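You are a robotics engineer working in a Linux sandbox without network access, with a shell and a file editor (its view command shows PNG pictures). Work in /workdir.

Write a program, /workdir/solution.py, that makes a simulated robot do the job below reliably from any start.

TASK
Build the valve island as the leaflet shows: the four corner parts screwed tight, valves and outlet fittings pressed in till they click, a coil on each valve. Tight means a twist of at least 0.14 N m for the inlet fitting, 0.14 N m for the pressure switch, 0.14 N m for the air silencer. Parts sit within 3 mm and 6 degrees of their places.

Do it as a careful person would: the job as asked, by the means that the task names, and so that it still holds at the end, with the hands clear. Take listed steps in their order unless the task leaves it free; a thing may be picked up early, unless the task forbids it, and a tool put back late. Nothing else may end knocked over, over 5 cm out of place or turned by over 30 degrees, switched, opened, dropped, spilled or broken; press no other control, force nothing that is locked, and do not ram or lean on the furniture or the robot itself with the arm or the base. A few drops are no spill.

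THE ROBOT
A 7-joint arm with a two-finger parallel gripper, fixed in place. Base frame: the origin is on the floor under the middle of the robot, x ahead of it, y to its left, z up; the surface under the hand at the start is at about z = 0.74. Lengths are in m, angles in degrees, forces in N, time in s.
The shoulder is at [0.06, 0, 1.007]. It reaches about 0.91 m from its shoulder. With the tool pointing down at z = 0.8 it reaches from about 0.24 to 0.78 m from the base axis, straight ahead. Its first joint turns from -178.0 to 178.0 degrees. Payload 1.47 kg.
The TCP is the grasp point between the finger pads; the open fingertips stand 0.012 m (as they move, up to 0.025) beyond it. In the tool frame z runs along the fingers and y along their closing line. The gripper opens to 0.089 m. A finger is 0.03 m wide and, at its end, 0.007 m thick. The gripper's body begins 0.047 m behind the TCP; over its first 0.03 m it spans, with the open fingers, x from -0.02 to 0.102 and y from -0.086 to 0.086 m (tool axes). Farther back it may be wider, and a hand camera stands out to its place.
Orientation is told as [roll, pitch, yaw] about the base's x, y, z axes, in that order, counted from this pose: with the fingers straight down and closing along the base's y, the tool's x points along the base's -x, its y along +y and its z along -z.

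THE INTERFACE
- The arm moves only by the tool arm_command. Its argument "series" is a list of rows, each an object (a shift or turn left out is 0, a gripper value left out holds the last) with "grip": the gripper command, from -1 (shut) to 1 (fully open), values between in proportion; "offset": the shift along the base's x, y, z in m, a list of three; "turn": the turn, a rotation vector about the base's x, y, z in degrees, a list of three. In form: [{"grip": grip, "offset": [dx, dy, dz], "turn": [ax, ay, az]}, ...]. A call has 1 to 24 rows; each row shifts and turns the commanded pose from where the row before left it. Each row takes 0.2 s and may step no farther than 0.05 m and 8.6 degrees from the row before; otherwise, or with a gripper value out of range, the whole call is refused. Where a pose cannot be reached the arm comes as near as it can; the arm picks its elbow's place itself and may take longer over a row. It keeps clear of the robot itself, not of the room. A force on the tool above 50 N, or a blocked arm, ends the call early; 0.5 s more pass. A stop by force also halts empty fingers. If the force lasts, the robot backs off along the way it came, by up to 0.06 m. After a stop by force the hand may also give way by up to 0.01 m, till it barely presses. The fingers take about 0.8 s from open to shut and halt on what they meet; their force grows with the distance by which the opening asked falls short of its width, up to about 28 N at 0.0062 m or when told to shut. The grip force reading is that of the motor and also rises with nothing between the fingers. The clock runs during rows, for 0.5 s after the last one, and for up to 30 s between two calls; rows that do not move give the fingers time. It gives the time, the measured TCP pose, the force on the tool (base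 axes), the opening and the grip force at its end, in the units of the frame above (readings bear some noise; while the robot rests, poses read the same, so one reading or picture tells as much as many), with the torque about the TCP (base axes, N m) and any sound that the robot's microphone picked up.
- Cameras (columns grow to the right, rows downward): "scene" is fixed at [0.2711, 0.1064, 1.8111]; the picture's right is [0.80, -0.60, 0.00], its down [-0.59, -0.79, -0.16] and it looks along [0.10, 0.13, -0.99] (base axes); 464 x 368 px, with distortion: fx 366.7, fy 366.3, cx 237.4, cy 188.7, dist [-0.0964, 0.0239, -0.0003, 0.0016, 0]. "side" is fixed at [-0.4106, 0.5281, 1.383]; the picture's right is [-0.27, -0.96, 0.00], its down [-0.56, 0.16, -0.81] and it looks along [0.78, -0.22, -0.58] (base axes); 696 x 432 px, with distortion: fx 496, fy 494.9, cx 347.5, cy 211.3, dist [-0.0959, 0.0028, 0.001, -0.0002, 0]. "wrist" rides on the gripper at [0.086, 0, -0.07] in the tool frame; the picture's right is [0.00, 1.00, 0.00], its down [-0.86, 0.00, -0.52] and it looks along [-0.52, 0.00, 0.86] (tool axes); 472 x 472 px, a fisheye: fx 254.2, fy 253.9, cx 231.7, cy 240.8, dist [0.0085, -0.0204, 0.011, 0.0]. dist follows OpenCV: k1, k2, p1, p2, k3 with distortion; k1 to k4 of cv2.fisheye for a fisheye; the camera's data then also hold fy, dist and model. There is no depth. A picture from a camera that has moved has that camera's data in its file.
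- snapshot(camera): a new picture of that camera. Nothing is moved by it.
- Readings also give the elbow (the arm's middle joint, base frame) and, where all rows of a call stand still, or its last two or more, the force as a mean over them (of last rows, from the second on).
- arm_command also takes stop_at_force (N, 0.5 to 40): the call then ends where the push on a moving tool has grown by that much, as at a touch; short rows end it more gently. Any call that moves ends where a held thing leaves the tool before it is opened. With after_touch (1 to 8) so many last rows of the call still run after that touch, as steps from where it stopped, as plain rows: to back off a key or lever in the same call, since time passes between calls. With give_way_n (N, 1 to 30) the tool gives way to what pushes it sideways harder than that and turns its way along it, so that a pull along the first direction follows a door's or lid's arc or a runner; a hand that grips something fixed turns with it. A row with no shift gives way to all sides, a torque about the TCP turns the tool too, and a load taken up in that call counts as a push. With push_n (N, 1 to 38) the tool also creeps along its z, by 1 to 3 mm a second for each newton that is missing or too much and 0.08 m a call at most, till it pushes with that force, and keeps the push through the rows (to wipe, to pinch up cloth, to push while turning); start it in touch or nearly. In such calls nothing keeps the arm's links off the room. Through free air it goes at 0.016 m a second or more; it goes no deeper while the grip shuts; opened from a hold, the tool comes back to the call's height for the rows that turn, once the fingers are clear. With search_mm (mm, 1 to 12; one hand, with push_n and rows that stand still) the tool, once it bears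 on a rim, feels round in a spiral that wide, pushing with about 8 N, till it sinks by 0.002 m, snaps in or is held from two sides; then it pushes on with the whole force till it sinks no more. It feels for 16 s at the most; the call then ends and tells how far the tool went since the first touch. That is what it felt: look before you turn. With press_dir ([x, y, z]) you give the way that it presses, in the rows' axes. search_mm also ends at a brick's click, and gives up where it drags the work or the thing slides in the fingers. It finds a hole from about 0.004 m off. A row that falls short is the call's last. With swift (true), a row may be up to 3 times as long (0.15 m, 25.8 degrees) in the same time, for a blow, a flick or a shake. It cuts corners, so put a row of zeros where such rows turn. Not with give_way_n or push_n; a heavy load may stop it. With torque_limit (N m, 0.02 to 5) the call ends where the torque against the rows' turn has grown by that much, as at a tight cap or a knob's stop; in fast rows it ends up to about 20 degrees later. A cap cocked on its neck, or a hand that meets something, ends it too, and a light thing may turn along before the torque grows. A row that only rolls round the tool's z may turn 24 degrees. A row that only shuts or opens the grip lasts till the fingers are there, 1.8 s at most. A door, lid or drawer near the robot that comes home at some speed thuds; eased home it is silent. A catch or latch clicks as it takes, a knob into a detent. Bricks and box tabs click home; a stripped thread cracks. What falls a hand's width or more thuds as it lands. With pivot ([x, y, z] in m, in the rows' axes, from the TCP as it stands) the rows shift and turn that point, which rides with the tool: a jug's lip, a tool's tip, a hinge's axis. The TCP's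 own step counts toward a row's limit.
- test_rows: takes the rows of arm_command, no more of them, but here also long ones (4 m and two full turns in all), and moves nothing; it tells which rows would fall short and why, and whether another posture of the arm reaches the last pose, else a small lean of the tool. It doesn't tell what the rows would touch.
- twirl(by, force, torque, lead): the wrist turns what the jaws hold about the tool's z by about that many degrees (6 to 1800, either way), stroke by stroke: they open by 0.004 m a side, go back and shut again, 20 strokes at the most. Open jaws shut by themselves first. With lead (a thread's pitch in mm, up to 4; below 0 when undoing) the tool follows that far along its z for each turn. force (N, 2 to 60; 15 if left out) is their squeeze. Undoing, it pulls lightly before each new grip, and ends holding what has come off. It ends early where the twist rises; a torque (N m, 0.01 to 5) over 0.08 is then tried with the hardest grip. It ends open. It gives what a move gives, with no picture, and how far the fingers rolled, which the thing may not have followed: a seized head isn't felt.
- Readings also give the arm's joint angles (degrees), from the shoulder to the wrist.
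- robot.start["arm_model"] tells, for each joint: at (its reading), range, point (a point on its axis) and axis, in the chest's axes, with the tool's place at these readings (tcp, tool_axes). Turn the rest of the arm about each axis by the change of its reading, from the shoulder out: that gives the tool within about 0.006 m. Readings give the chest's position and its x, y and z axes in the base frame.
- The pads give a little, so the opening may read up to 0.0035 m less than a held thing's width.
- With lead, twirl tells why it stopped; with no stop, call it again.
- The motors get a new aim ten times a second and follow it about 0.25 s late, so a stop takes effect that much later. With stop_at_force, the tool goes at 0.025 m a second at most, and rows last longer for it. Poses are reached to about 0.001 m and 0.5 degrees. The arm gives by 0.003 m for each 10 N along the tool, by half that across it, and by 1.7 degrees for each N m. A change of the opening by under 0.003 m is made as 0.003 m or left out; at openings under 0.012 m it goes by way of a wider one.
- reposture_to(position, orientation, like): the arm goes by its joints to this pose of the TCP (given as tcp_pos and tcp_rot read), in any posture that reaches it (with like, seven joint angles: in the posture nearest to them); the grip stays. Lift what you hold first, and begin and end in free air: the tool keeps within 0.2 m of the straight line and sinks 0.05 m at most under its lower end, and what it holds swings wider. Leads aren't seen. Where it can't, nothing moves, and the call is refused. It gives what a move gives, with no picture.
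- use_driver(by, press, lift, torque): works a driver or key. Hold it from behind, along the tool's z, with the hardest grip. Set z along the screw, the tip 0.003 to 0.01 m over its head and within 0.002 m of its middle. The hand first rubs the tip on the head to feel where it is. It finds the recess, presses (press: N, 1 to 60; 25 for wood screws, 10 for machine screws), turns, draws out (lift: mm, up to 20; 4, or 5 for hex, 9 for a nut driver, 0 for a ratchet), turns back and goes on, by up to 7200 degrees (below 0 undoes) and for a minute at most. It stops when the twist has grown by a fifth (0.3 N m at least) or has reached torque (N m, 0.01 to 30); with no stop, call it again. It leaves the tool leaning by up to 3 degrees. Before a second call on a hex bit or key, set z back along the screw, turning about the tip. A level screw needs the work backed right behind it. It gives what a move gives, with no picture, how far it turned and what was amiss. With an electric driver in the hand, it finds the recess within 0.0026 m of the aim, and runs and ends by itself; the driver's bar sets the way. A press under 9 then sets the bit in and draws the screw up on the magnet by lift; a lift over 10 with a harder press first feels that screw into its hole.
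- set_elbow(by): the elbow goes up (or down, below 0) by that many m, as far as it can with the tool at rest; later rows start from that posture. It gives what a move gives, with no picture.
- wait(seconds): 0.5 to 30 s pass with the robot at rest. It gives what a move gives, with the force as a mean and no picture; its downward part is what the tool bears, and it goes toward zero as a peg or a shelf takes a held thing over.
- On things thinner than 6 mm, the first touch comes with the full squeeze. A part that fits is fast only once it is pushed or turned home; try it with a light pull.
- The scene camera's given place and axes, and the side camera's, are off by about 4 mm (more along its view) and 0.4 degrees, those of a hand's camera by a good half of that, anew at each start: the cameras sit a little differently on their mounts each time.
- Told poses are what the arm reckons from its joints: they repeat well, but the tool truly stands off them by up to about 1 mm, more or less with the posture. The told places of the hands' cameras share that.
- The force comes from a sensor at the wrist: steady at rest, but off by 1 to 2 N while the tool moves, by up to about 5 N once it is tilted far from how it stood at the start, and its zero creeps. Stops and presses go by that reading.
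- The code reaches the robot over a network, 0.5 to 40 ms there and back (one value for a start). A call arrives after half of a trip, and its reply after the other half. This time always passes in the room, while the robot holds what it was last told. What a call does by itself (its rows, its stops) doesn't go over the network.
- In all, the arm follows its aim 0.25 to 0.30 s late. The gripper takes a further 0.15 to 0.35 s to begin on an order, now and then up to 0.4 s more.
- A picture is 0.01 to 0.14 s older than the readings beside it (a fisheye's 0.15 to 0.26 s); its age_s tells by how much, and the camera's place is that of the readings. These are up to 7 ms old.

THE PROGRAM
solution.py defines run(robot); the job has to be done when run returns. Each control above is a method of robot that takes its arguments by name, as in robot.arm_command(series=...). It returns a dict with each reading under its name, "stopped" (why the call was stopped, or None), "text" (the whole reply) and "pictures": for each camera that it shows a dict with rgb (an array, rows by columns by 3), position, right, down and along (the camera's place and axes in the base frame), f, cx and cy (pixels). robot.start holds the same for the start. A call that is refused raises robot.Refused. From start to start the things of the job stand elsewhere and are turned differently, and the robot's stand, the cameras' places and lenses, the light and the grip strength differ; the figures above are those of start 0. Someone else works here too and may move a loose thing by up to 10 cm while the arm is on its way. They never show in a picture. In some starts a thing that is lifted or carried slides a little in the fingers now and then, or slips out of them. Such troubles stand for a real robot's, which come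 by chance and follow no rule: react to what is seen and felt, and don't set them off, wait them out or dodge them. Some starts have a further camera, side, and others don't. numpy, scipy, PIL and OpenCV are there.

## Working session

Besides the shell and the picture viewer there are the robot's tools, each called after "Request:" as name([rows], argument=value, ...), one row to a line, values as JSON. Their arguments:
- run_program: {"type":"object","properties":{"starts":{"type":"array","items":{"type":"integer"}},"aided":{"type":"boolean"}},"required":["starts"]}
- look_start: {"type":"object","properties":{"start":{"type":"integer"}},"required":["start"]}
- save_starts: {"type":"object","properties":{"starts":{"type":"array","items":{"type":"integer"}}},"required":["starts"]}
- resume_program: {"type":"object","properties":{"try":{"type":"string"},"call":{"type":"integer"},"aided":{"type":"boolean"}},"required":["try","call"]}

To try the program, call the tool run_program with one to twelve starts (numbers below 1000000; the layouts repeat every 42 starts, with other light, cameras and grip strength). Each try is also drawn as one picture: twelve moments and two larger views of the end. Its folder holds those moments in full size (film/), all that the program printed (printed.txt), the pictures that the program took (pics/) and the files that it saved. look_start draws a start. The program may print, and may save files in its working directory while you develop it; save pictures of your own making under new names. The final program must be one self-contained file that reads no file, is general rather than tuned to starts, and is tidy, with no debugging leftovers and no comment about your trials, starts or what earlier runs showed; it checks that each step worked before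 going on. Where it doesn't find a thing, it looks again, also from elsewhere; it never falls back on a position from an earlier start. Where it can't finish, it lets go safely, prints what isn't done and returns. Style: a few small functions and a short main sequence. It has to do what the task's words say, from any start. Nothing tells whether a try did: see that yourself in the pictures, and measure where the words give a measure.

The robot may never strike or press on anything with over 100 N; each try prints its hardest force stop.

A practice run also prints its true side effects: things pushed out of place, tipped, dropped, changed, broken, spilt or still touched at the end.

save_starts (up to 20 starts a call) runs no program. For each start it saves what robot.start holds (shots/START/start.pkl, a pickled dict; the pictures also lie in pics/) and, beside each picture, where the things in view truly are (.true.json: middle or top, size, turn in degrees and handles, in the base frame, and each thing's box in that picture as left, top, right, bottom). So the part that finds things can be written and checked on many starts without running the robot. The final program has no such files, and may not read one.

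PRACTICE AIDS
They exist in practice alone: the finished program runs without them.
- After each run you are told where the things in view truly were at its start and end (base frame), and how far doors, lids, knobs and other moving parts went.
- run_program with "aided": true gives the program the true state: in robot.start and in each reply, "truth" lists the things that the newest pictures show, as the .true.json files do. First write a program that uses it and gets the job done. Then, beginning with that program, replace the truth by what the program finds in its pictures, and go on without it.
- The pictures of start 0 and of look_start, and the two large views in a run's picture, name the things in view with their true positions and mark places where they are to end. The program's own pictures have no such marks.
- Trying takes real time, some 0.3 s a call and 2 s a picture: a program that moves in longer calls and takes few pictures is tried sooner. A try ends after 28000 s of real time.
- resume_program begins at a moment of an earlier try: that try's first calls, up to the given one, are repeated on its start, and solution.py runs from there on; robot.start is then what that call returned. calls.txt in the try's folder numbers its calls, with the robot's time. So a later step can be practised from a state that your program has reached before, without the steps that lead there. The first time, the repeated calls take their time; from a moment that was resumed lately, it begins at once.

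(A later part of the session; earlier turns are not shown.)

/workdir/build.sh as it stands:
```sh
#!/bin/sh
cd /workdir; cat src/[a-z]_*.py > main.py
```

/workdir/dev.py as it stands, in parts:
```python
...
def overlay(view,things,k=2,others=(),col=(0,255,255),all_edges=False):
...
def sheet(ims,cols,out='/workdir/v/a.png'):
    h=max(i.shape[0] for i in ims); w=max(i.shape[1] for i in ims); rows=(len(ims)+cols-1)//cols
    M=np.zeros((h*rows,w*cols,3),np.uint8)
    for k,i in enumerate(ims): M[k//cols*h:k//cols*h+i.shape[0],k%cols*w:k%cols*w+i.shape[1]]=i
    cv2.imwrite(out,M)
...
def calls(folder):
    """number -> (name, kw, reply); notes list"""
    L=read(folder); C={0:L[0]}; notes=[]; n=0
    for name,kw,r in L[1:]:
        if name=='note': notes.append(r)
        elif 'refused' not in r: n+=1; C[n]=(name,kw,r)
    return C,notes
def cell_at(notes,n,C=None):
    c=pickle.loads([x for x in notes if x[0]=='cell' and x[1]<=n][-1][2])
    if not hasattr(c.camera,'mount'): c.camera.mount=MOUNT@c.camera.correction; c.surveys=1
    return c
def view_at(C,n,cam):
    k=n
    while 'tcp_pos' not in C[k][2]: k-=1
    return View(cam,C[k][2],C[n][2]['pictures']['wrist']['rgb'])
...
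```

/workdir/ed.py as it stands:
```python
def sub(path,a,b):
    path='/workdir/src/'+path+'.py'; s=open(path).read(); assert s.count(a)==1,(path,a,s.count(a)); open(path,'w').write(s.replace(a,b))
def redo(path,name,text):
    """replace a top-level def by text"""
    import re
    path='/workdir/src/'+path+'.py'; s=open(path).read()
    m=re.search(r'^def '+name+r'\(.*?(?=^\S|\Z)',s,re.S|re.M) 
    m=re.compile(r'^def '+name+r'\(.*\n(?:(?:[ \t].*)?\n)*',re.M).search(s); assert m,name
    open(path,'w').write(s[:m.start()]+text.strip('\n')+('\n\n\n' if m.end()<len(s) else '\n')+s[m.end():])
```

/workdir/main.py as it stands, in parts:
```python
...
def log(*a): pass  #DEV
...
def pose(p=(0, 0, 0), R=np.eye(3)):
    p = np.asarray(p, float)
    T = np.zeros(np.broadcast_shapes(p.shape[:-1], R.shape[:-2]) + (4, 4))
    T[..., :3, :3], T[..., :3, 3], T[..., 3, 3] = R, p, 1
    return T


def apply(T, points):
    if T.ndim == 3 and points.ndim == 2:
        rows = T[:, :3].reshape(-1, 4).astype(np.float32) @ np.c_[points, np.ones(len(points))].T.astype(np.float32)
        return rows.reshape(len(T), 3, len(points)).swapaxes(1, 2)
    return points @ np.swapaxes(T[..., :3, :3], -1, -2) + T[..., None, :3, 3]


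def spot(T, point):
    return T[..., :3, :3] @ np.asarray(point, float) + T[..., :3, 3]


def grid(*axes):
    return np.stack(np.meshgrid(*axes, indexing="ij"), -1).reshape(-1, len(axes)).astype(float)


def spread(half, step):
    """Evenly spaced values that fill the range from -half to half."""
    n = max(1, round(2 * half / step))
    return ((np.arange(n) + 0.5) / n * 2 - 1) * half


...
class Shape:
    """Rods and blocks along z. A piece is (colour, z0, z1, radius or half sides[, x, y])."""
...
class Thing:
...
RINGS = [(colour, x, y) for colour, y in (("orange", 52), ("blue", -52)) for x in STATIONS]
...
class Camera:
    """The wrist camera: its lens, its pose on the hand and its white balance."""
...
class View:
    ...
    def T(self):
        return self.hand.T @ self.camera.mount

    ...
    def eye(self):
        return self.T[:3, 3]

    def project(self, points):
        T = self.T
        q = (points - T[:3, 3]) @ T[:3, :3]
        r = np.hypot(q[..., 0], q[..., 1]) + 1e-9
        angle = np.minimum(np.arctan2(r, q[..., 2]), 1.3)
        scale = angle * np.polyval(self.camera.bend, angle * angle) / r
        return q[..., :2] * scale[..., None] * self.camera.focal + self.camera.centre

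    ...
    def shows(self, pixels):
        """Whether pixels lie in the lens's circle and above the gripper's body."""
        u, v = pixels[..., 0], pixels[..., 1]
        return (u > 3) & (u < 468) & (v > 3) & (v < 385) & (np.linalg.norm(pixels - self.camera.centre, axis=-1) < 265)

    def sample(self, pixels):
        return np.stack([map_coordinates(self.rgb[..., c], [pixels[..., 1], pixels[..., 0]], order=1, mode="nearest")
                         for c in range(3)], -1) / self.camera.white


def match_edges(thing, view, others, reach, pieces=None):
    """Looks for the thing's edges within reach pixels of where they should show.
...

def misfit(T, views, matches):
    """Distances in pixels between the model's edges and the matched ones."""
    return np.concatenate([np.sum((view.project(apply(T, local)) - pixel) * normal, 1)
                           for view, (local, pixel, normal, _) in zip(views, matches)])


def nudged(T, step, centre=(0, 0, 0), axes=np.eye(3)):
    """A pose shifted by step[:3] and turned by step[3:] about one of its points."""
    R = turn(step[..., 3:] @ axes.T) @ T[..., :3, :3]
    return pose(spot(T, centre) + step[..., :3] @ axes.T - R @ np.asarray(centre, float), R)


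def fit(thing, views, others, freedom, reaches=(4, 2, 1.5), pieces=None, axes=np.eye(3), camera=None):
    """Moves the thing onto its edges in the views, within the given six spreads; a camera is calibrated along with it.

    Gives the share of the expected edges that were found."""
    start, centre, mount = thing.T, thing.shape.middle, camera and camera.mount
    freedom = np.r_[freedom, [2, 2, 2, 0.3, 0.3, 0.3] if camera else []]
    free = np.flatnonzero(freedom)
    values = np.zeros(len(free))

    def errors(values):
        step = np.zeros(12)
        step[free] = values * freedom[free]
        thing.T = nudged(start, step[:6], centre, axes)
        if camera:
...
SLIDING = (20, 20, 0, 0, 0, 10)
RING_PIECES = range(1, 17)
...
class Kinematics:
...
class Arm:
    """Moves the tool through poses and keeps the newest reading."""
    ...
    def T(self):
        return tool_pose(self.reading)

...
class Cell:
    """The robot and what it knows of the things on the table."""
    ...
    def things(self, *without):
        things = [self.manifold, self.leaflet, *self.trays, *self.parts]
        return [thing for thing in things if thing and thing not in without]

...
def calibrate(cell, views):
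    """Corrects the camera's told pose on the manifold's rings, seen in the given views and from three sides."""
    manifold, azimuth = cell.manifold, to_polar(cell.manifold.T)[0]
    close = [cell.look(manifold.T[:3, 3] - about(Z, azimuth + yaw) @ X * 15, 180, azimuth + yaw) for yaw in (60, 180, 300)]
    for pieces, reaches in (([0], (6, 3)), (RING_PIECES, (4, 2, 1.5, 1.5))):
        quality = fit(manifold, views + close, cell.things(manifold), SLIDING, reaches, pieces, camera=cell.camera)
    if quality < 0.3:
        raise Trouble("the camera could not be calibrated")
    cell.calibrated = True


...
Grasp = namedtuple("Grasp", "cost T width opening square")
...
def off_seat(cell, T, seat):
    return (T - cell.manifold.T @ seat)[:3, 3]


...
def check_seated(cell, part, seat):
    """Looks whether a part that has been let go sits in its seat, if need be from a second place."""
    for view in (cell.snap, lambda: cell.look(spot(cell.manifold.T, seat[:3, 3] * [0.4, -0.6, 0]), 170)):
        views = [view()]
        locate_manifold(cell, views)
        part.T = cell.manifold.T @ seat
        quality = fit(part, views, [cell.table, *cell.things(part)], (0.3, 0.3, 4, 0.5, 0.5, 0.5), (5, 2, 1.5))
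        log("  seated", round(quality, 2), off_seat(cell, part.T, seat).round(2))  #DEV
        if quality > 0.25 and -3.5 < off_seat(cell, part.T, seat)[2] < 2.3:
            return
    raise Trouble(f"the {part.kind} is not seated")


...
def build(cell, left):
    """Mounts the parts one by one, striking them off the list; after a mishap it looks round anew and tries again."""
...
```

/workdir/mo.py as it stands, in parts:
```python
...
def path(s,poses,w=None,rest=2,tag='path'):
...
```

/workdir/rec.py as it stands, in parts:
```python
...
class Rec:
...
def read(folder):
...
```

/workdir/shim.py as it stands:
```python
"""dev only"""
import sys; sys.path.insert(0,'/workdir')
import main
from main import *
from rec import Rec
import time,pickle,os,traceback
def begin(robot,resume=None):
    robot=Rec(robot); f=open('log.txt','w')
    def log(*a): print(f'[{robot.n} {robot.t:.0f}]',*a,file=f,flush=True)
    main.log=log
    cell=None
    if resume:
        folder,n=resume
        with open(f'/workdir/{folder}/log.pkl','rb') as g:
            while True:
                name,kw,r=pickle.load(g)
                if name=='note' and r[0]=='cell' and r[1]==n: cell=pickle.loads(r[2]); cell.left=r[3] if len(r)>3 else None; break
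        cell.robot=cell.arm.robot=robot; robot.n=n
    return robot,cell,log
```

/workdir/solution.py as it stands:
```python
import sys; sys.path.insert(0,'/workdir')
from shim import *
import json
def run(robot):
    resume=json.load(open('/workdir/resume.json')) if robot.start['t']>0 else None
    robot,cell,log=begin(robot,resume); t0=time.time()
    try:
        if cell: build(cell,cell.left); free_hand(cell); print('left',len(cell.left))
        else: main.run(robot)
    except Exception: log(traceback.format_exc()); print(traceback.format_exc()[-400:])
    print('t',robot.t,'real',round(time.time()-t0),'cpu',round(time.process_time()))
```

View /workdir/v/a.png

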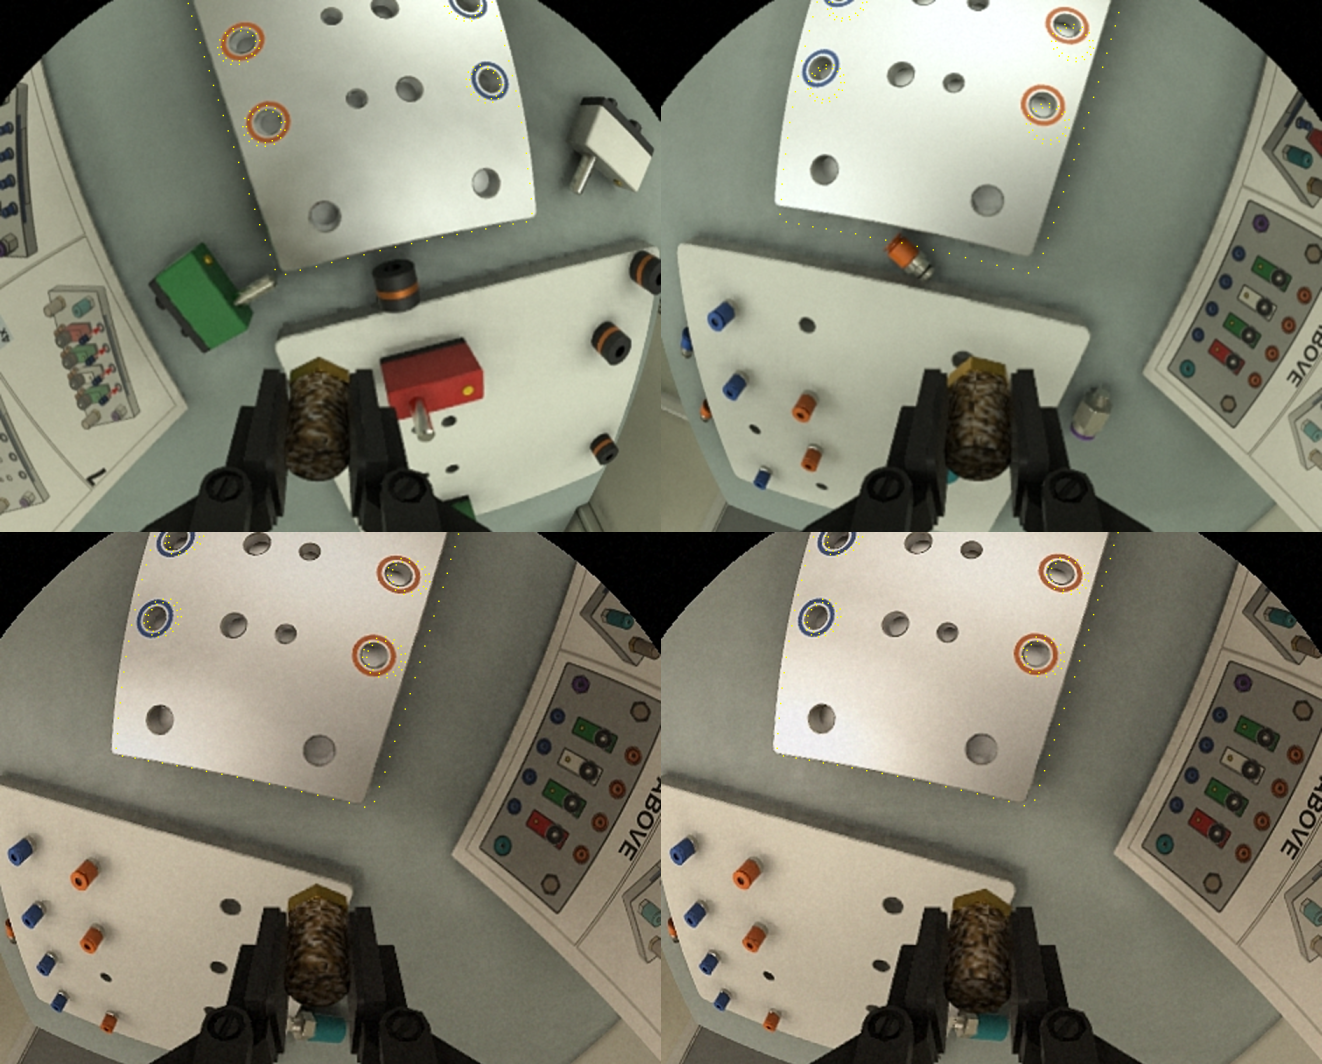

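```bash
cd /workdir; cat > t10.py <<'E'
from dev import *
import sys,re
def load(run):
    p=f'v/cal_{run}.pkl'
    if not os.path.exists(p):
        C={}; n=0; N=[]
        with open(f'runs/{run}/log.pkl','rb') as g:
            C[0]=pickle.load(g)
            while True:
                name,kw,r=pickle.load(g)
                if name=='note':
                    if r[0]=='cell': N.append(r); break
                elif 'refused' not in r: n+=1; C[n]=(name,kw,r)
        pickle.dump((C,N),open(p,'wb'))
    return pickle.load(open(p,'rb'))
def delta(a,b):
    D=np.linalg.inv(a)@b; return np.r_[D[:3,3],Rotation.from_matrix(D[:3,:3]).as_rotvec(degrees=True)].round(2)
if __name__=='__main__':
  for run in sorted(os.path.basename(f) for f in glob.glob('runs/018_*')+glob.glob('runs/023_*')):
    C,N=load(run); c=cell_at(N,999); told=Camera(C[0][2]).mount
    ks=[k for k in C if C[k][0]=='snapshot' and 'wrist' in C[k][2]['pictures']]
    V=[view_at(C,k,c.camera) for k in ks]
    q=[fit(Thing('manifold',c.manifold.T),[v],[],(0.01,0.01,0,0,0,0),(1.5,),RING_PIECES) for v in V[-11:-8]]
    print(run,len(V),delta(told,c.camera.mount),c.manifold.T[:2,3].round(1),np.round(q,2))
E
python3 t10.py
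```

```text
Traceback (most recent call last):
  File "/workdir/t10.py", line 23, in <module>
    q=[fit(Thing('manifold',c.manifold.T),[v],[],(0.01,0.01,0,0,0,0),(1.5,),RING_PIECES) for v in V[-11:-8]]
       ~~~^^^^^^^^^^^^^^^^^^^^^^^^^^^^^^^^^^^^^^^^^^^^^^^^^^^^^^^^^^^^^^^^^^^^^^^^^^^^^^
  File "/workdir/main.py", line 380, in fit
    matches = [match_edges(thing, view, others, reach, pieces) for view in views]
               ~~~~~~~~~~~^^^^^^^^^^^^^^^^^^^^^^^^^^^^^^^^^^^^
  File "/workdir/main.py", line 340, in match_edges
    profile = np.einsum("nsc,nc->ns", view.sample(pixel[:, None] + steps[:, None] * normal[:, None]), unit(change))
                                      ~~~~~~~~~~~^^^^^^^^^^^^^^^^^^^^^^^^^^^^^^^^^^^^^^^^^^^^^^^^^^^
  File "/workdir/main.py", line 312, in sample
    return np.stack([map_coordinates(self.rgb[..., c], [pixels[..., 1], pixels[..., 0]], order=1, mode="nearest")
                     ~~~~~~~~~~~~~~~^^^^^^^^^^^^^^^^^^^^^^^^^^^^^^^^^^^^^^^^^^^^^^^^^^^^^^^^^^^^^^^^^^^^^^^^^^^^^
RuntimeError: invalid shape for coordinate array
```

```bash
cd /workdir; cat rec.py
```

```text
"""dev only: records every call"""
import pickle,time,cv2,numpy as np,os
class Rec:
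    def __init__(s,robot):
        s._r=robot; s.start=robot.start; s.Refused=robot.Refused; s._f=open('log.pkl','wb'); s.n=0; s.t=0
        pickle.dump(('start',{},pack(robot.start)),s._f)
    def __getattr__(s,name):
        def call(**kw):
            try: r=getattr(s._r,name)(**kw)
            except s._r.Refused as e:
                pickle.dump((name,kw,{'refused':str(e)}),s._f); s._f.flush(); raise
            s.n+=1; s.t=r.get('t',s.t); pickle.dump((name,kw,pack(r)),s._f); s._f.flush(); return r
        return call
    def save(s,cell,left=None):
        r,cell.robot,cell.arm.robot=cell.robot,None,None
        s.note('cell',s.n,pickle.dumps(cell),list(left or [])); cell.robot=cell.arm.robot=r
    def note(s,*a): pickle.dump(('note',{},a),s._f); s._f.flush()
def pack(r):
    r=dict(r); r['pictures']={k:{**v,'rgb':cv2.imencode('.png',v['rgb'])[1]} for k,v in r.get('pictures',{}).items()}; return r
def read(folder):
    out=[]
    with open(folder+'/log.pkl','rb') as f:
        while True:
            try: n,kw,r=pickle.load(f)
            except Exception: break
            if n!='note':
                for v in r.get('pictures',{}).values(): v['rgb']=cv2.imdecode(v['rgb'],1)
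            out.append((n,kw,r))
    return out
```

```bash
cd /workdir; sed -i "s/^    return pickle.load(open(p,'rb'))/    C,N=pickle.load(open(p,'rb'))\n    for _,_,r in C.values():\n        for v in r.get('pictures',{}).values(): v['rgb']=cv2.imdecode(v['rgb'],1)\n    return C,N/" t10.py; python3 t10.py
```

```text
018_start13 16 [ 2.45  3.4  -2.03 -0.37  0.28 -0.04] [312.5 435.3] [0.84 0.83 0.8 ]
018_start15 16 [ 1.15  1.82 -6.31 -0.2   0.41  0.23] [219.9 454.1] [0.88 0.89 0.92]
018_start17 16 [-1.33  2.65  2.4  -0.18  0.02 -0.  ] [440.3 -84.4] [0.92 0.93 0.93]
018_start18 16 [ 0.09 -2.25  0.14 -0.23  0.46 -0.15] [408.4 -54.1] [0.91 0.94 0.9 ]
018_start19 16 [ 2.11 -0.76  2.35  0.26  0.11  0.02] [466.7 120.6] [0.91 0.81 0.84]
018_start20 16 [-0.42  0.31  1.92  0.11  0.02 -0.32] [585.6  81.2] [0.91 0.93 0.92]
018_start23 17 [ 0.82 -2.64 -2.92 -0.07  0.37 -0.17] [442.5 163.5] [0.9  0.93 0.92]
018_start34 16 [ 0.3   2.47  1.8  -0.33  0.09 -0.16] [428.6 -55.6] [0.86 0.94 0.89]
018_start35 17 [ 0.66 -1.34 -0.5   0.07  0.16  0.19] [432.9 115.1] [0.83 0.9  0.87]
018_start37 16 [ 0.26 -0.86 -1.91 -0.36  0.4   0.18] [401.6 412.2] [0.89 0.86 0.86]
018_start43 16 [ 0.21  0.84 -3.64 -0.42  0.25 -0.12] [436.3   2. ] [0.91 0.93 0.88]
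018_start45 16 [ 3.6  -1.23 -6.61 -0.26 -0.28 -0.14] [430.5  56.5] [0.88 0.95 0.88]
023_start10 16 [-0.26  0.22  1.93  0.09 -0.09  0.09] [400.7 354.4] [0.89 0.87 0.85]
023_start11 16 [ 0.08 -0.75  2.93 -0.09  0.28  0.43] [398.  442.3] [0.84 0.2  0.21]
023_start12 16 [-0.19 -2.06 -3.54  0.02  0.28 -0.25] [406.1 356.6] [0.78 0.55 0.47]
023_start14 16 [-1.7   0.23 -0.91  0.07  0.3  -0.18] [408.6 325.3] [0.75 0.78 0.9 ]
023_start16 16 [-1.15 -0.42 -2.05 -0.21  0.07 -0.01] [463.6 314.5] [0.9  0.93 0.89]
023_start21 16 [-0.28  0.61  0.13 -0.31  0.09 -0.04] [405.4 415.7] [0.8  0.94 0.92]
023_start22 16 [-1.66  0.55 -3.17 -0.12  0.21  0.04] [429.  385.6] [0.8  0.85 0.86]
023_start24 16 [-0.06  2.    0.85  0.06 -0.13 -0.29] [482.7  83.7] [0.9  0.93 0.93]
023_start25 16 [-1.81 -2.8   6.43  0.01  0.47 -0.12] [340.8 401.1] [0.93 0.94 0.93]
023_start26 16 [-1.88  0.41  3.28 -0.38  0.29  0.16] [379.4 333.6] [0.8  0.92 0.9 ]
023_start30 16 [-0.13 -2.6  -4.36 -0.37  0.18 -0.16] [359.3 298.3] [0.85 0.92 0.79]
023_start9 16 [-1.08  0.16  0.9  -0.37  0.03  0.21] [461.6 345.3] [0.19 0.12 0.08]
```

```bash
cd /workdir; cat > e1.py <<'E'
from ed import *
sub('b_view','''def misfit(T, views, matches):''','''def match_rings(manifold, view, *_):
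    """Like match_edges, but coarse and far-reaching: matches the middles of the manifold's rings by their colour."""
    window, found = grid(spread(20, 0.8), spread(20, 0.8), [0]), []
    for colour, x, y in RINGS:
        pixels = view.project(apply(manifold.T, window + [x, y, 0]))
        red, _, blue = np.log(view.sample(pixels) + 0.05).T
        tint = (red - blue - np.median(red - blue)) * (1 if colour == "orange" else -1)
        tint = (tint - tint.max() / 3).clip(0) + 1e-9
        middle = tint @ window / tint.sum()
        on_ring = tint @ (np.abs(np.linalg.norm(window - middle, axis=1) - 8.7) < 3) / tint.sum()
        pixel = view.project(spot(manifold.T, middle + [x, y, 0]))
        found += [([x, y, 0], pixel, normal, float(on_ring > 0.8 and view.shows(pixels).mean() > 0.8)) for normal in np.eye(2)]
    return [np.array(column, float) for column in zip(*found)]


def misfit(T, views, matches):''')
sub('b_view','''axes=np.eye(3), camera=None):''','''axes=np.eye(3), camera=None, match=match_edges):''')
sub('b_view','''matches = [match_edges(thing''','''matches = [match(thing''')
sub('b_view','''[2, 2, 2, 0.3, 0.3, 0.3] if camera''','''[3, 3, 3, 0.3, 0.3, 0.3] if camera''')
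sub('e_world','''    for pieces, reaches in (([0], (6, 3)), (RING_PIECES, (4, 2, 1.5, 1.5))):
        quality = fit(manifold, views + close, cell.things(manifold), SLIDING, reaches, pieces, camera=cell.camera)
    if quality < 0.3:
''','''    for match, reaches in ((match_rings, (40, 10, 5)), (match_edges, (2, 1.5, 1.5))):
        quality = fit(manifold, views + close, cell.things(manifold), SLIDING, reaches, RING_PIECES, camera=cell.camera, match=match)
    log("calibrated", round(quality, 2))  #DEV
    if quality < 0.6:
''')
E
python3 e1.py; ./build.sh; cat > t11.py <<'E'
from t10 import *
rng=np.random.default_rng(1)
for run in sorted(os.path.basename(f) for f in glob.glob('runs/018_*')+glob.glob('runs/023_*')):
    C,N=load(run); c=cell_at(N,999); told=Camera(C[0][2]).mount; old=c.camera.mount; T0=c.manifold.T
    ks=[k for k in C if C[k][0]=='snapshot' and 'wrist' in C[k][2]['pictures']]
    V=[view_at(C,k,c.camera) for k in ks][-16:-8]; out=[]
    for trial in range(3):
        c.camera.mount=nudged(told,rng.normal(size=6)*[2,2,2,.2,.2,.2]*(trial>0))
        m=Thing('manifold',nudged(T0,rng.normal(size=6)*[3,3,0,0,0,1]*(trial>0)))
        fit(m,V,[],SLIDING,(40,10,5),RING_PIECES,camera=c.camera,match=match_rings); coarse=c.camera.mount
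        used=[int(match_rings(m,v)[3].sum()/2) for v in V]
        q=fit(m,V,[],SLIDING,(2,1.5,1.5),RING_PIECES,camera=c.camera)
        out.append((q,c.camera.mount,np.abs(delta(coarse,c.camera.mount)[:3]).max()))
        if trial==0:
            qs=[fit(Thing('manifold',m.T),[v],[],(0.01,0.01,0,0,0,0),(1.5,),RING_PIECES) for v in V[-3:]]; mt=m.T; u=used
    print(run[4:],delta(told,out[0][1]),'vs old',np.abs(delta(old,out[0][1])[:3]).max(),mt[:2,3].round(1),np.round(qs,2),'q',[round(o[0],2) for o in out],'sp',[float(np.abs(delta(out[0][1],o[1])[:3]).max()) for o in out[1:]],out[0][2],u,flush=True)
E
python3 t11.py | sed 's/  */ /g'
```

```text
start13 [ 2.45 3.38 -2.03 -0.37 0.28 -0.04] vs old 0.02 [312.7 434.9] [0.94 0.95 0.96] q [0.63, 0.63, 0.63] sp [0.02, 0.01] 0.44 [4, 0, 3, 8, 0, 8, 8, 8]
start15 [ 1.18 1.83 -6.28 -0.19 0.41 0.22] vs old 0.02 [219.8 454.2] [0.91 0.93 0.9 ] q [0.7, 0.7, 0.7] sp [0.01, 0.01] 0.43 [4, 0, 5, 8, 0, 8, 8, 8]
start17 [-1.34 2.63 2.41 -0.18 0.03 -0.02] vs old 0.02 [440.4 -84.4] [0.92 0.94 0.93] q [0.71, 0.71, 0.71] sp [0.01, 0.01] 0.53 [6, 0, 2, 8, 4, 8, 8, 7]
start18 [ 0.07 -2.22 0.17 -0.21 0.45 -0.12] vs old 0.04 [408.3 -54.3] [0.93 0.94 0.94] q [0.68, 0.68, 0.68] sp [0.01, 0.01] 0.7 [6, 0, 5, 7, 2, 8, 8, 8]
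start19 [ 2.11 -0.78 2.35 0.26 0.11 0.02] vs old 0.01 [466.8 120.3] [0.92 0.93 0.91] q [0.64, 0.64, 0.64] sp [0.01, 0.0] 0.36 [4, 1, 3, 8, 3, 8, 8, 7]
start20 [-0.47 0.25 1.9 0.09 0.02 -0.28] vs old 0.06 [585.6 81.3] [0.94 0.95 0.95] q [0.66, 0.66, 0.66] sp [0.03, 0.02] 0.99 [8, 0, 2, 8, 0, 8, 8, 7]
start23 [ 0.83 -2.65 -2.9 -0.07 0.36 -0.16] vs old 0.02 [442.5 163.5] [0.92 0.94 0.92] q [0.72, 0.72, 0.72] sp [0.01, 0.02] 0.6 [7, 0, 3, 8, 3, 8, 8, 8]
start34 [ 0.29 2.49 1.82 -0.33 0.09 -0.16] vs old 0.02 [428.5 -55.5] [0.92 0.95 0.93] q [0.63, 0.63, 0.63] sp [0.0, 0.01] 0.51 [5, 0, 4, 7, 4, 7, 7, 8]
start35 [ 0.7 -1.38 -0.5 0.06 0.16 0.17] vs old 0.04 [433.2 115.1] [0.94 0.95 0.93] q [0.64, 0.64, 0.63] sp [0.01, 0.02] 0.56 [3, 0, 0, 3, 4, 7, 8, 7]
start37 [ 0.27 -0.88 -1.9 -0.36 0.4 0.18] vs old 0.01 [401.4 412. ] [0.93 0.95 0.94] q [0.63, 0.63, 0.63] sp [0.06, 0.01] 0.62 [7, 0, 2, 8, 0, 8, 8, 8]
start43 [ 0.24 0.87 -3.6 -0.41 0.24 -0.11] vs old 0.04 [436.2 1.9] [0.89 0.93 0.93] q [0.61, 0.61, 0.61] sp [0.01, 0.01] 0.52 [4, 1, 3, 7, 3, 8, 8, 8]
start45 [ 3.59 -1.23 -6.6 -0.26 -0.28 -0.14] vs old 0.02 [430.6 56.7] [0.92 0.93 0.93] q [0.71, 0.71, 0.71] sp [0.01, 0.0] 0.58 [6, 0, 2, 8, 5, 8, 8, 8]
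start10 [-0.28 0.2 1.93 0.09 -0.09 0.09] vs old 0.02 [401.1 354.3] [0.93 0.95 0.93] q [0.62, 0.62, 0.62] sp [0.04, 0.06] 0.98 [6, 0, 2, 8, 1, 7, 8, 8]
start11 [ 2.88 -0.03 3.45 -0.1 0.16 0.11] vs old 2.81 [396.2 442.3] [0.91 0.92 0.91] q [0.71, 0.71, 0.71] sp [0.03, 0.02] 0.28 [7, 0, 2, 8, 0, 7, 8, 7]
start12 [-0.15 -2.06 -3.51 0.02 0.27 -0.25] vs old 0.04 [406.4 355.9] [0.87 0.91 0.79] q [0.59, 0.59, 0.59] sp [0.02, 0.03] 0.34 [8, 0, 1, 8, 0, 7, 8, 8]
start14 [-1.67 0.19 -0.9 0.06 0.29 -0.18] vs old 0.04 [408.9 325.1] [0.87 0.9 0.87] q [0.61, 0.61, 0.61] sp [0.02, 0.06] 1.14 [8, 0, 1, 8, 1, 8, 8, 8]
start16 [-1.11 -0.42 -2.03 -0.21 0.08 -0.04] vs old 0.03 [463.6 314.3] [0.93 0.95 0.93] q [0.68, 0.68, 0.68] sp [0.04, 0.02] 0.64 [8, 0, 5, 8, 0, 8, 8, 8]
start21 [-0.27 0.62 0.15 -0.3 0.09 -0.05] vs old 0.02 [405.3 415.9] [0.88 0.93 0.94] q [0.65, 0.65, 0.65] sp [0.05, 0.0] 0.69 [8, 0, 0, 8, 0, 8, 8, 7]
start22 [-1.64 0.54 -3.16 -0.12 0.21 0.04] vs old 0.02 [429.4 385.5] [0.9 0.93 0.93] q [0.66, 0.66, 0.66] sp [0.03, 0.02] 0.66 [6, 0, 1, 7, 0, 8, 8, 8]
start24 [-0.1 1.97 0.85 0.05 -0.12 -0.28] vs old 0.04 [482.6 83.7] [0.91 0.94 0.93] q [0.62, 0.62, 0.62] sp [0.01, 0.03] 0.79 [5, 0, 2, 8, 2, 8, 8, 8]
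start25 [-1.86 -2.87 6.41 -0.01 0.46 -0.08] vs old 0.07 [340.9 401.2] [0.94 0.94 0.94] q [0.63, 0.63, 0.63] sp [0.02, 0.02] 0.91 [4, 0, 2, 8, 1, 7, 8, 8]
start26 [-1.86 0.39 3.29 -0.38 0.29 0.15] vs old 0.03 [379.2 333.7] [0.88 0.93 0.92] q [0.61, 0.61, 0.61] sp [0.02, 0.03] 0.53 [3, 0, 3, 8, 1, 8, 8, 7]
start30 [-0.14 -2.6 -4.32 -0.37 0.18 -0.16] vs old 0.04 [359.3 298.4] [0.89 0.86 0.85] q [0.66, 0.66, 0.66] sp [0.02, 0.0] 0.67 [5, 0, 3, 8, 2, 8, 8, 8]
start9 [ 1.12 3.12 4.08 -0.21 0.28 0. ] vs old 3.21 [456.7 345.1] [0.89 0.94 0.91] q [0.67, 0.67, 0.67] sp [0.01, 0.03] 0.48 [7, 0, 0, 8, 0, 7, 8, 7]
```

```bash
cd /workdir; cat > e1.py <<'E'
from ed import *
sub('e_world','''        quality = fit(manifold, views + close, cell.things(manifold), SLIDING, reaches, RING_PIECES, camera=cell.camera, match=match)
''','''        fit(manifold, views + close, [], SLIDING, reaches, RING_PIECES, camera=cell.camera, match=match)
    quality = fit(manifold, close, [], SLIDING, (1.5,), RING_PIECES)
''')
E
python3 e1.py; ./build.sh; cat > st.py <<'E'
import re,sys,glob,numpy as np
for f in sorted(sum((glob.glob(f'/workdir/runs/{p}*/log.txt') for p in sys.argv[1:]),[])):
    L=open(f,errors='ignore').read().split('\n'); kind=None; seated={}; n=dict(plan=0,over=0,again=0,SLID=0,CRASH=0,press31=0)
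    for l in L:
        m=re.search(r"MOUNT \('([^']+)",l)
        if m: kind=m[1].split()[-1]
        m=re.search(r'seated ([\d.]+) \[(.*)\]',l)
        if m: seated.setdefault(kind,[]).append((float(m[1]),float(m[2].split()[2])))
        for k in n: n[k]+= (' '+k.replace('press31','press 31')) in l
    print(f.split('/')[3],*[f'{k} {v}' for k,v in n.items() if v],'|',*[f"{k[:3]} q{min(q for q,_ in v):.2f} {min(z for _,z in v):.1f}..{max(z for _,z in v):.1f}" for k,v in seated.items()])
E
python3 st.py 018 023; grep -a -B3 -A6 TROUBLE runs/023_start12/log.txt | sed 's/  */ /g' | cut -c1-200;  grep -a -B3 -A6 TROUBLE runs/023_start21/log.txt | sed 's/  */ /g' | cut -c1-200
```

```text
018_start13 plan 34 over 20 | sil q0.56 -1.7..-0.7 inl q0.81 -1.1..-1.1 swi q0.62 -2.1..-2.1 fit q0.49 -1.0..2.0 val q0.59 -1.4..1.1 coi q0.58 -0.7..0.3
018_start15 plan 35 over 20 | sil q0.57 -1.5..-1.1 inl q0.77 -0.8..-0.8 swi q0.71 -1.5..-1.5 fit q0.61 -0.8..1.7 val q0.65 -1.3..0.2 coi q0.58 -0.1..0.5
018_start17 plan 30 over 19 SLID 2 | sil q0.52 -1.4..-1.3 inl q0.85 -0.9..-0.9 swi q0.62 -0.7..-0.7 fit q0.65 -0.8..1.7 val q0.57 -1.4..-0.2 coi q0.57 -0.4..1.0
018_start18 plan 34 over 20 SLID 1 | sil q0.56 -1.3..-1.0 inl q0.78 -0.9..-0.9 swi q0.61 -0.1..-0.1 fit q0.60 -0.8..1.4 val q0.65 -1.2..-0.3 coi q0.52 -1.6..0.8
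018_start19 plan 16 over 7 | sil q0.57 -1.5..-1.4 inl q0.80 -0.2..-0.2 swi q0.74 -0.8..-0.8 fit q0.61 1.7..1.8
018_start20 plan 35 over 20 SLID 1 | sil q0.51 -1.3..-1.0 inl q0.86 -0.8..-0.8 swi q0.74 -1.4..-1.4 fit q0.57 -1.0..1.8 val q0.55 -0.8..-0.1 coi q0.57 -1.3..1.1
018_start23 plan 35 over 20 | sil q0.53 -1.4..-1.0 inl q0.82 -0.9..-0.9 swi q0.65 -0.6..-0.6 fit q0.62 -0.8..1.6 val q0.64 -1.1..-0.6 coi q0.53 -1.1..0.5
018_start34 plan 34 over 20 SLID 1 | sil q0.48 -1.2..-0.9 inl q0.82 -1.0..-1.0 swi q0.71 -1.8..-1.8 fit q0.48 -1.0..1.9 val q0.55 -1.3..-0.1 coi q0.49 -1.2..0.1
018_start35 plan 32 over 20 SLID 1 | sil q0.57 -1.5..-1.1 inl q0.79 -1.2..-1.2 swi q0.73 -1.6..-1.6 fit q0.53 -1.1..1.7 val q0.57 0.0..0.7 coi q0.55 -1.4..-0.1
018_start37 plan 30 over 20 | sil q0.55 -0.8..-0.7 inl q0.75 -0.9..-0.9 swi q0.67 -2.0..-2.0 fit q0.54 -1.1..1.2 val q0.55 -0.9..0.3 coi q0.53 -0.7..-0.0
018_start43 plan 29 over 20 | sil q0.52 -1.3..-1.2 inl q0.76 -1.0..-1.0 swi q0.63 -1.5..-1.5 fit q0.50 -1.1..1.9 val q0.52 -1.3..0.3 coi q0.55 -2.2..0.7
018_start45 plan 27 over 20 SLID 2 | sil q0.57 -1.8..-1.2 inl q0.79 -0.9..-0.9 swi q0.67 -1.1..-1.1 fit q0.67 -0.9..1.8 val q0.62 -1.0..0.0 coi q0.52 -1.2..0.1
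023_start10 plan 28 over 20 SLID 1 | sil q0.53 -1.6..-0.9 inl q0.78 -1.2..-1.2 swi q0.71 -0.4..-0.4 fit q0.52 -1.1..1.9 val q0.52 -1.0..-0.3 coi q0.61 -0.0..0.6
023_start11 plan 61 over 37 again 1 | sil q0.49 -1.0..-0.2 inl q0.59 0.6..0.6 swi q0.73 -0.4..-0.4 fit q0.53 -0.5..1.8 val q0.59 -1.2..-0.6 coi q0.54 -0.8..-0.1
023_start12 plan 33 over 20 | sil q0.61 -1.5..-1.0 inl q0.66 -0.6..-0.6 swi q0.64 -2.0..-2.0 fit q0.44 -1.3..0.3 val q0.57 -1.3..-0.6 coi q0.54 -0.7..0.9
023_start14 plan 32 over 20 SLID 2 | sil q0.59 -1.8..-1.4 inl q0.71 -1.0..-1.0 swi q0.64 -0.2..-0.2 fit q0.59 -0.9..2.0 val q0.55 -0.9..0.3 coi q0.45 -1.1..1.6
023_start16 plan 41 over 20 | sil q0.62 -1.3..-1.2 inl q0.77 -0.8..-0.8 swi q0.68 -1.0..-1.0 fit q0.58 -0.9..1.9 val q0.65 -0.8..-0.3 coi q0.55 -1.3..-0.2
023_start21 plan 30 over 21 | sil q0.52 -1.5..-1.5 inl q0.85 -0.6..-0.6 swi q0.72 -1.3..-1.3 fit q0.53 -0.8..-0.6 val q0.57 -1.2..-0.5 coi q0.56 -0.8..0.1
023_start22 plan 39 over 20 SLID 1 | sil q0.64 -1.8..-1.3 inl q0.77 -1.2..-1.2 swi q0.65 -0.3..-0.3 fit q0.58 -0.8..1.7 val q0.61 -0.1..0.1 coi q0.55 -1.8..0.3
023_start24 plan 26 over 20 | sil q0.53 -1.4..-0.9 inl q0.79 -1.2..-1.2 swi q0.69 -2.2..-2.2 fit q0.48 -1.0..2.0 val q0.54 -0.3..1.1 coi q0.57 0.1..0.7
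023_start25 plan 29 over 20 SLID 1 | sil q0.46 -0.8..1.0 inl q0.77 -1.1..-1.1 swi q0.69 -2.4..-2.4 fit q0.46 -1.0..1.6 val q0.55 -1.2..0.2 coi q0.55 -1.1..1.5
023_start26 plan 38 over 20 | sil q0.46 -1.4..-0.4 inl q0.82 -1.3..-1.3 swi q0.68 -1.9..-1.9 fit q0.50 -1.0..0.1 val q0.46 -0.9..1.0 coi q0.52 -0.9..0.4
023_start30 plan 36 over 20 SLID 1 | sil q0.57 -1.4..-1.0 inl q0.80 -0.9..-0.9 swi q0.72 -1.9..-1.9 fit q0.53 -0.7..1.4 val q0.61 -1.0..-0.1 coi q0.55 -0.6..0.2
023_start9 plan 16 over 1 | sil q0.46 1.1..1.1
[629 1546] manifold 0.85 [ 0.1 -0.23 -0.19] yaw 0.02
[629 1546] seated 0.59 [-0.02 0.07 -0.02]
[629 1546] MOUNT ('blue fitting', 63, -52, -9)
[629 1546] TROUBLE no blue fitting lies where the fingers can take it
[632 1556] options [(1.39, [406.0, 356.0]), (0.41, [378.0, 276.0]), (0.34, [392.0, 313.0])]
[656 1593] survey 1 of 1 blue fitting [522, 44, 747] -0.00 q0.50 e0.42
[656 1593] MOUNT ('blue fitting', 63, -52, -9)
[656 1593] plan blue fitting [522. 44. 747.] up -0.0 cost 2.15 False 37 [ 5. 458. 766. 220. 0. 0.] -> [ 4. 541. 782. 301. -0. -0.]
[660 1616] merits [0.55 1.3 ] [np.float64(0.36), np.float64(0.61)]
[660 1616] seen blue fitting [525.3 25.6 746.9] up -0.0 moved 20.3
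[456 1163] MOUNT ('coil', -21, 12, 33.5)
[456 1163] plan coil [226. 577. 767.] up 1.0 cost 0.0 True 34 [ 74. 600. 787. 62. 0. -0.] -> []
[460 1170] merits [-0.06] [np.float64(-0.18)]
[460 1170] TROUBLE the coil is not where it was
[463 1177] options [(1.43, [405.0, 415.0]), (0.51, [371.0, 390.0]), (0.33, [472.0, 470.0])]
[487 1213] survey 7 of 7 blue fitting [494, 131, 747] -0.00 q0.52 e0.78; blue fitting [555, 68, 747] -0.00 q0.48 e0.78
[487 1213] MOUNT ('coil', -21, 12, 33.5)
[487 1213] plan coil [168. 627. 767.] up 1.0 cost 0.0 True 34 [ 80. 636. 787. 62. 0. -0.] -> []
[491 1245] merits [1.51 1.5 ] [np.float64(0.82), np.float64(0.83)]
[491 1245] seen coil [168.1 626.5 756.1] up 1.0 moved 0.4
```

```bash
cd /workdir; grep -a -E "seated|MOUNT" runs/023_start24/log.txt | sed 's/  */ /g' | grep -A1 fitting | grep seated; cat > t9.py <<'E'
from dev import *
import re
ims=[]
run='023_start24'; C,N=calls('runs/'+run); L=open(f'runs/{run}/log.txt').read().split('\n')
for l in L:
    m=re.search(r"MOUNT (.*)",l)
    if m: s=eval(m[1])
    m=re.match(r'\[(\d+) .*seated',l)
    if m and 'fitting' in s[0]:
        n=int(m[1]); c=cell_at(N,n); v=view_at(C,n,c.camera); p=Thing(s[0],c.manifold.T@pose(s[1:]))
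        u,w=v.project(p.middle+5*Z).astype(int)
        ims.append(overlay(v,[p],5)[(w-30)*5:(w+30)*5,(u-30)*5:(u+30)*5])
sheet(ims,4)
E
python3 t9.py
```

```text
[211 718] seated 0.61 [-0.03 -0.02 -0.97]
[234 757] seated 0.57 [-0.05 -0.01 -0.83]
[257 797] seated 0.63 [0.02 0.04 1.98]
[280 837] seated 0.48 [ 0.01 0.01 -0.9 ]
[481 1206] seated 0.58 [ 0.02 -0.01 -0.94]
[506 1259] seated 0.6 [ 0.03 -0.02 -1.01]
[564 1394] seated 0.63 [0.08 0.01 1.38]
[608 1487] seated 0.69 [ 0.02 -0.04 -0.4 ]
```

View /workdir/v/a.png

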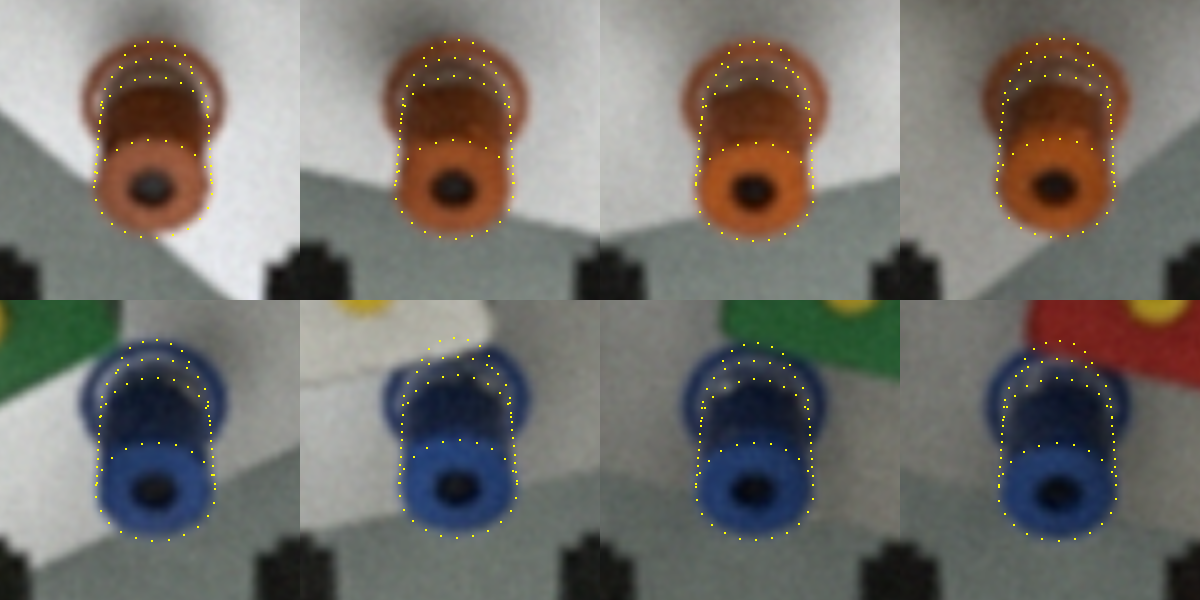

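```bash
cd /workdir; cat > t9.py <<'E'
from dev import *
import re
D=[]
for run in ('023_start24','023_start25','023_start10'):
  C,N=calls('runs/'+run); L=open(f'runs/{run}/log.txt').read().split('\n')
  for l in L:
    m=re.search(r"MOUNT (.*)",l)
    if m: s=eval(m[1])
    m=re.match(r'\[(\d+) .*seated',l)
    if m and 'fitting' in s[0]:
        n=int(m[1]); c=cell_at(N,n-1); v=view_at(C,n,c.camera)
        try: c.manifold.T=pickle.loads([x for x in N if x[0]=='cell' and x[1]==n][0][2]).manifold.T
        except IndexError: continue
        D.append((s,c,v))
  del C,N
for z1 in (14,15,15.5,16,16.5,17):
  row=[]
  for top in (28,28.5,29,29.3):
    q=[]
    for s,c,v in D:
        p=Thing(s[0],c.manifold.T@pose(s[1:]),Shape(("steel", 0, 9, 5), ("steel", 9, z1, 7), (s[0].split()[0], z1, top, 7)))
        q.append(fit(p,[v],[c.table,c.manifold],(.2,.2,0,0,0,0),(1.5,)))
    row.append(np.mean(q))
  print(z1,np.round(row,3))
E
python3 t9.py
```

```text
14 [0.601 0.605 0.562 0.521]
15 [0.721 0.721 0.673 0.63 ]
15.5 [0.781 0.783 0.733 0.69 ]
16 [0.789 0.802 0.759 0.71 ]
16.5 [0.758 0.781 0.75  0.703]
17 [0.692 0.718 0.693 0.644]
```

```bash
cd /workdir; cat > t9.py <<'E'
from dev import *
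import re
D=[]
for run in ('023_start22','023_start25','023_start10','023_start30'):
  C,N=calls('runs/'+run); L=open(f'runs/{run}/log.txt').read().split('\n')
  for l in L:
    m=re.match(r'\[(\d+) .*seen (\w+ fitting) \[(.*)\] up (\S+) moved (\S+)',l)
    if m and float(m[5])<2:
        n=int(m[1]); c=cell_at(N,n); at=np.array(m[3].split(),float)
        p=[p for p in c.parts if np.linalg.norm(p.T[:3,3]-at)<3]
        if not p: continue
        ks=[k for k in range(n-6,n+1) if C[k][0]=='snapshot'][-2:]
        D.append((p[0],c,[view_at(C,k,c.camera) for k in ks]))
  del C,N
for lying in (1,0):
 E=[d for d in D if (abs(d[0].T[2,2])<.5)==lying]; print('lying',lying,len(E))
 for z1 in (14,15,16,17):
  row=[]
  for top in (28,28.5,29,29.5):
    q=[]
    for p0,c,V in E:
        p=Thing(p0.kind,p0.T,Shape(("steel", 0, 9, 5), ("steel", 9, z1, 7), (p0.kind.split()[0], z1, top, 7)))
        q.append(fit(p,V,[c.table,*c.things(p0)],(2,2,0.3,0,0,3),(3,1.5,1.5)))
    row.append(np.mean(q))
  print(z1,np.round(row,3))
E
python3 t9.py
```

```text
lying 1 14
14 [0.594 0.643 0.678 0.615]
15 [0.523 0.522 0.558 0.639]
16 [0.427 0.411 0.42  0.45 ]
17 [0.388 0.383 0.384 0.393]
lying 0 21
14 [0.724 0.718 0.698 0.669]
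15 [0.795 0.796 0.78  0.748]
16 [0.776 0.797 0.793 0.761]
17 [0.7   0.719 0.722 0.712]
```

```bash
cd /workdir; python3 - <<'E'
s=open('t9.py').read(); s=s[:s.index('for lying in')]+'''
E=[d for d in D if abs(d[0].T[2,2])<.5]
ims=[]
for p0,c,V in E[:8]:
    p=Thing(p0.kind,p0.T); fit(p,V,[c.table,*c.things(p0)],(2,2,0.3,0,0,3),(3,1.5,1.5)); v=V[-1]
    u,w=v.project(p.middle).astype(int); ims.append(overlay(v,[p],4)[(w-38)*4:(w+38)*4,(u-38)*4:(u+38)*4])
sheet(ims,4)
for z1 in (14,15,16):
  row=[]
  for top in (28.5,29,29.5):
    q=[]
    for p0,c,V in E:
        q.append(max(fit(Thing(p0.kind,p0.T@pose(dz*Z),Shape(("steel", 0, 9, 5), ("steel", 9, z1, 7), (p0.kind.split()[0], z1, top, 7))),V,[c.table,*c.things(p0)],(2,2,0.3,0,0,3),(3,1.5,1.5)) for dz in (-2,-1,0,1)))
    row.append(np.mean(q))
  print(z1,np.round(row,3))
'''
open('t9.py','w').write(s)
E
python3 t9.py
```

```text
14 [0.648 0.681 0.621]
15 [0.568 0.599 0.648]
16 [0.569 0.558 0.566]
```

View /workdir/v/a.png

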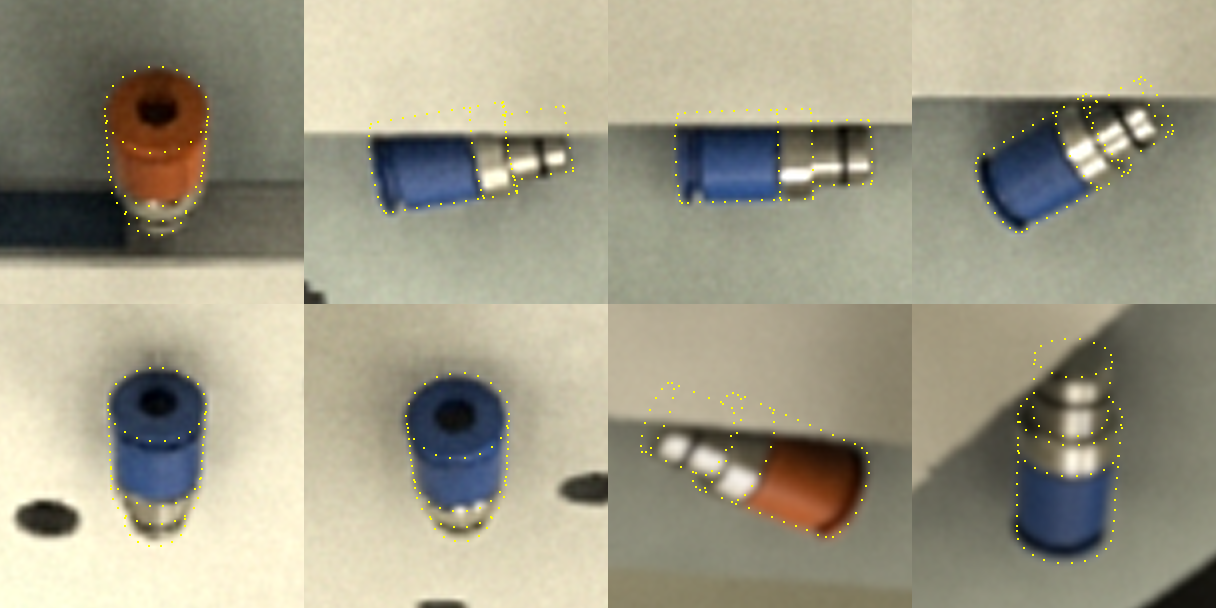

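```bash
cd /workdir; cat > e1.py <<'E'
from ed import *
sub('g_job','''-3.5 < off_seat(cell, part.T, seat)[2] < 2.3:''','''abs(off_seat(cell, part.T, seat)[2]) < 3.3:''')
E
python3 e1.py; ./build.sh; cat > mkdev.sh <<'E'
#!/bin/sh
# self-contained solution with recording
cd /workdir; ./build.sh; { cat main.py rec.py; cat <<'F'
_run=run
def run(robot):
    global log
    robot=Rec(robot); f=open('log.txt','w'); t0=time.time()
    def log(*a): print(f'[{robot.n} {robot.t:.0f}]',*a,file=f,flush=True)
    Cell.__module__=Arm.__module__=Camera.__module__=Thing.__module__=Shape.__module__=Kinematics.__module__=Grasp.__module__='main'
    import sys,types; m=sys.modules['main']=types.ModuleType('main'); m.__dict__.update(globals())
    _run(robot); print('real',round(time.time()-t0),'cpu',round(time.process_time()))
F
} > solution.py
E
chmod +x mkdev.sh; ./mkdev.sh; python3 -c "import solution"
```

```text
(no output)
```

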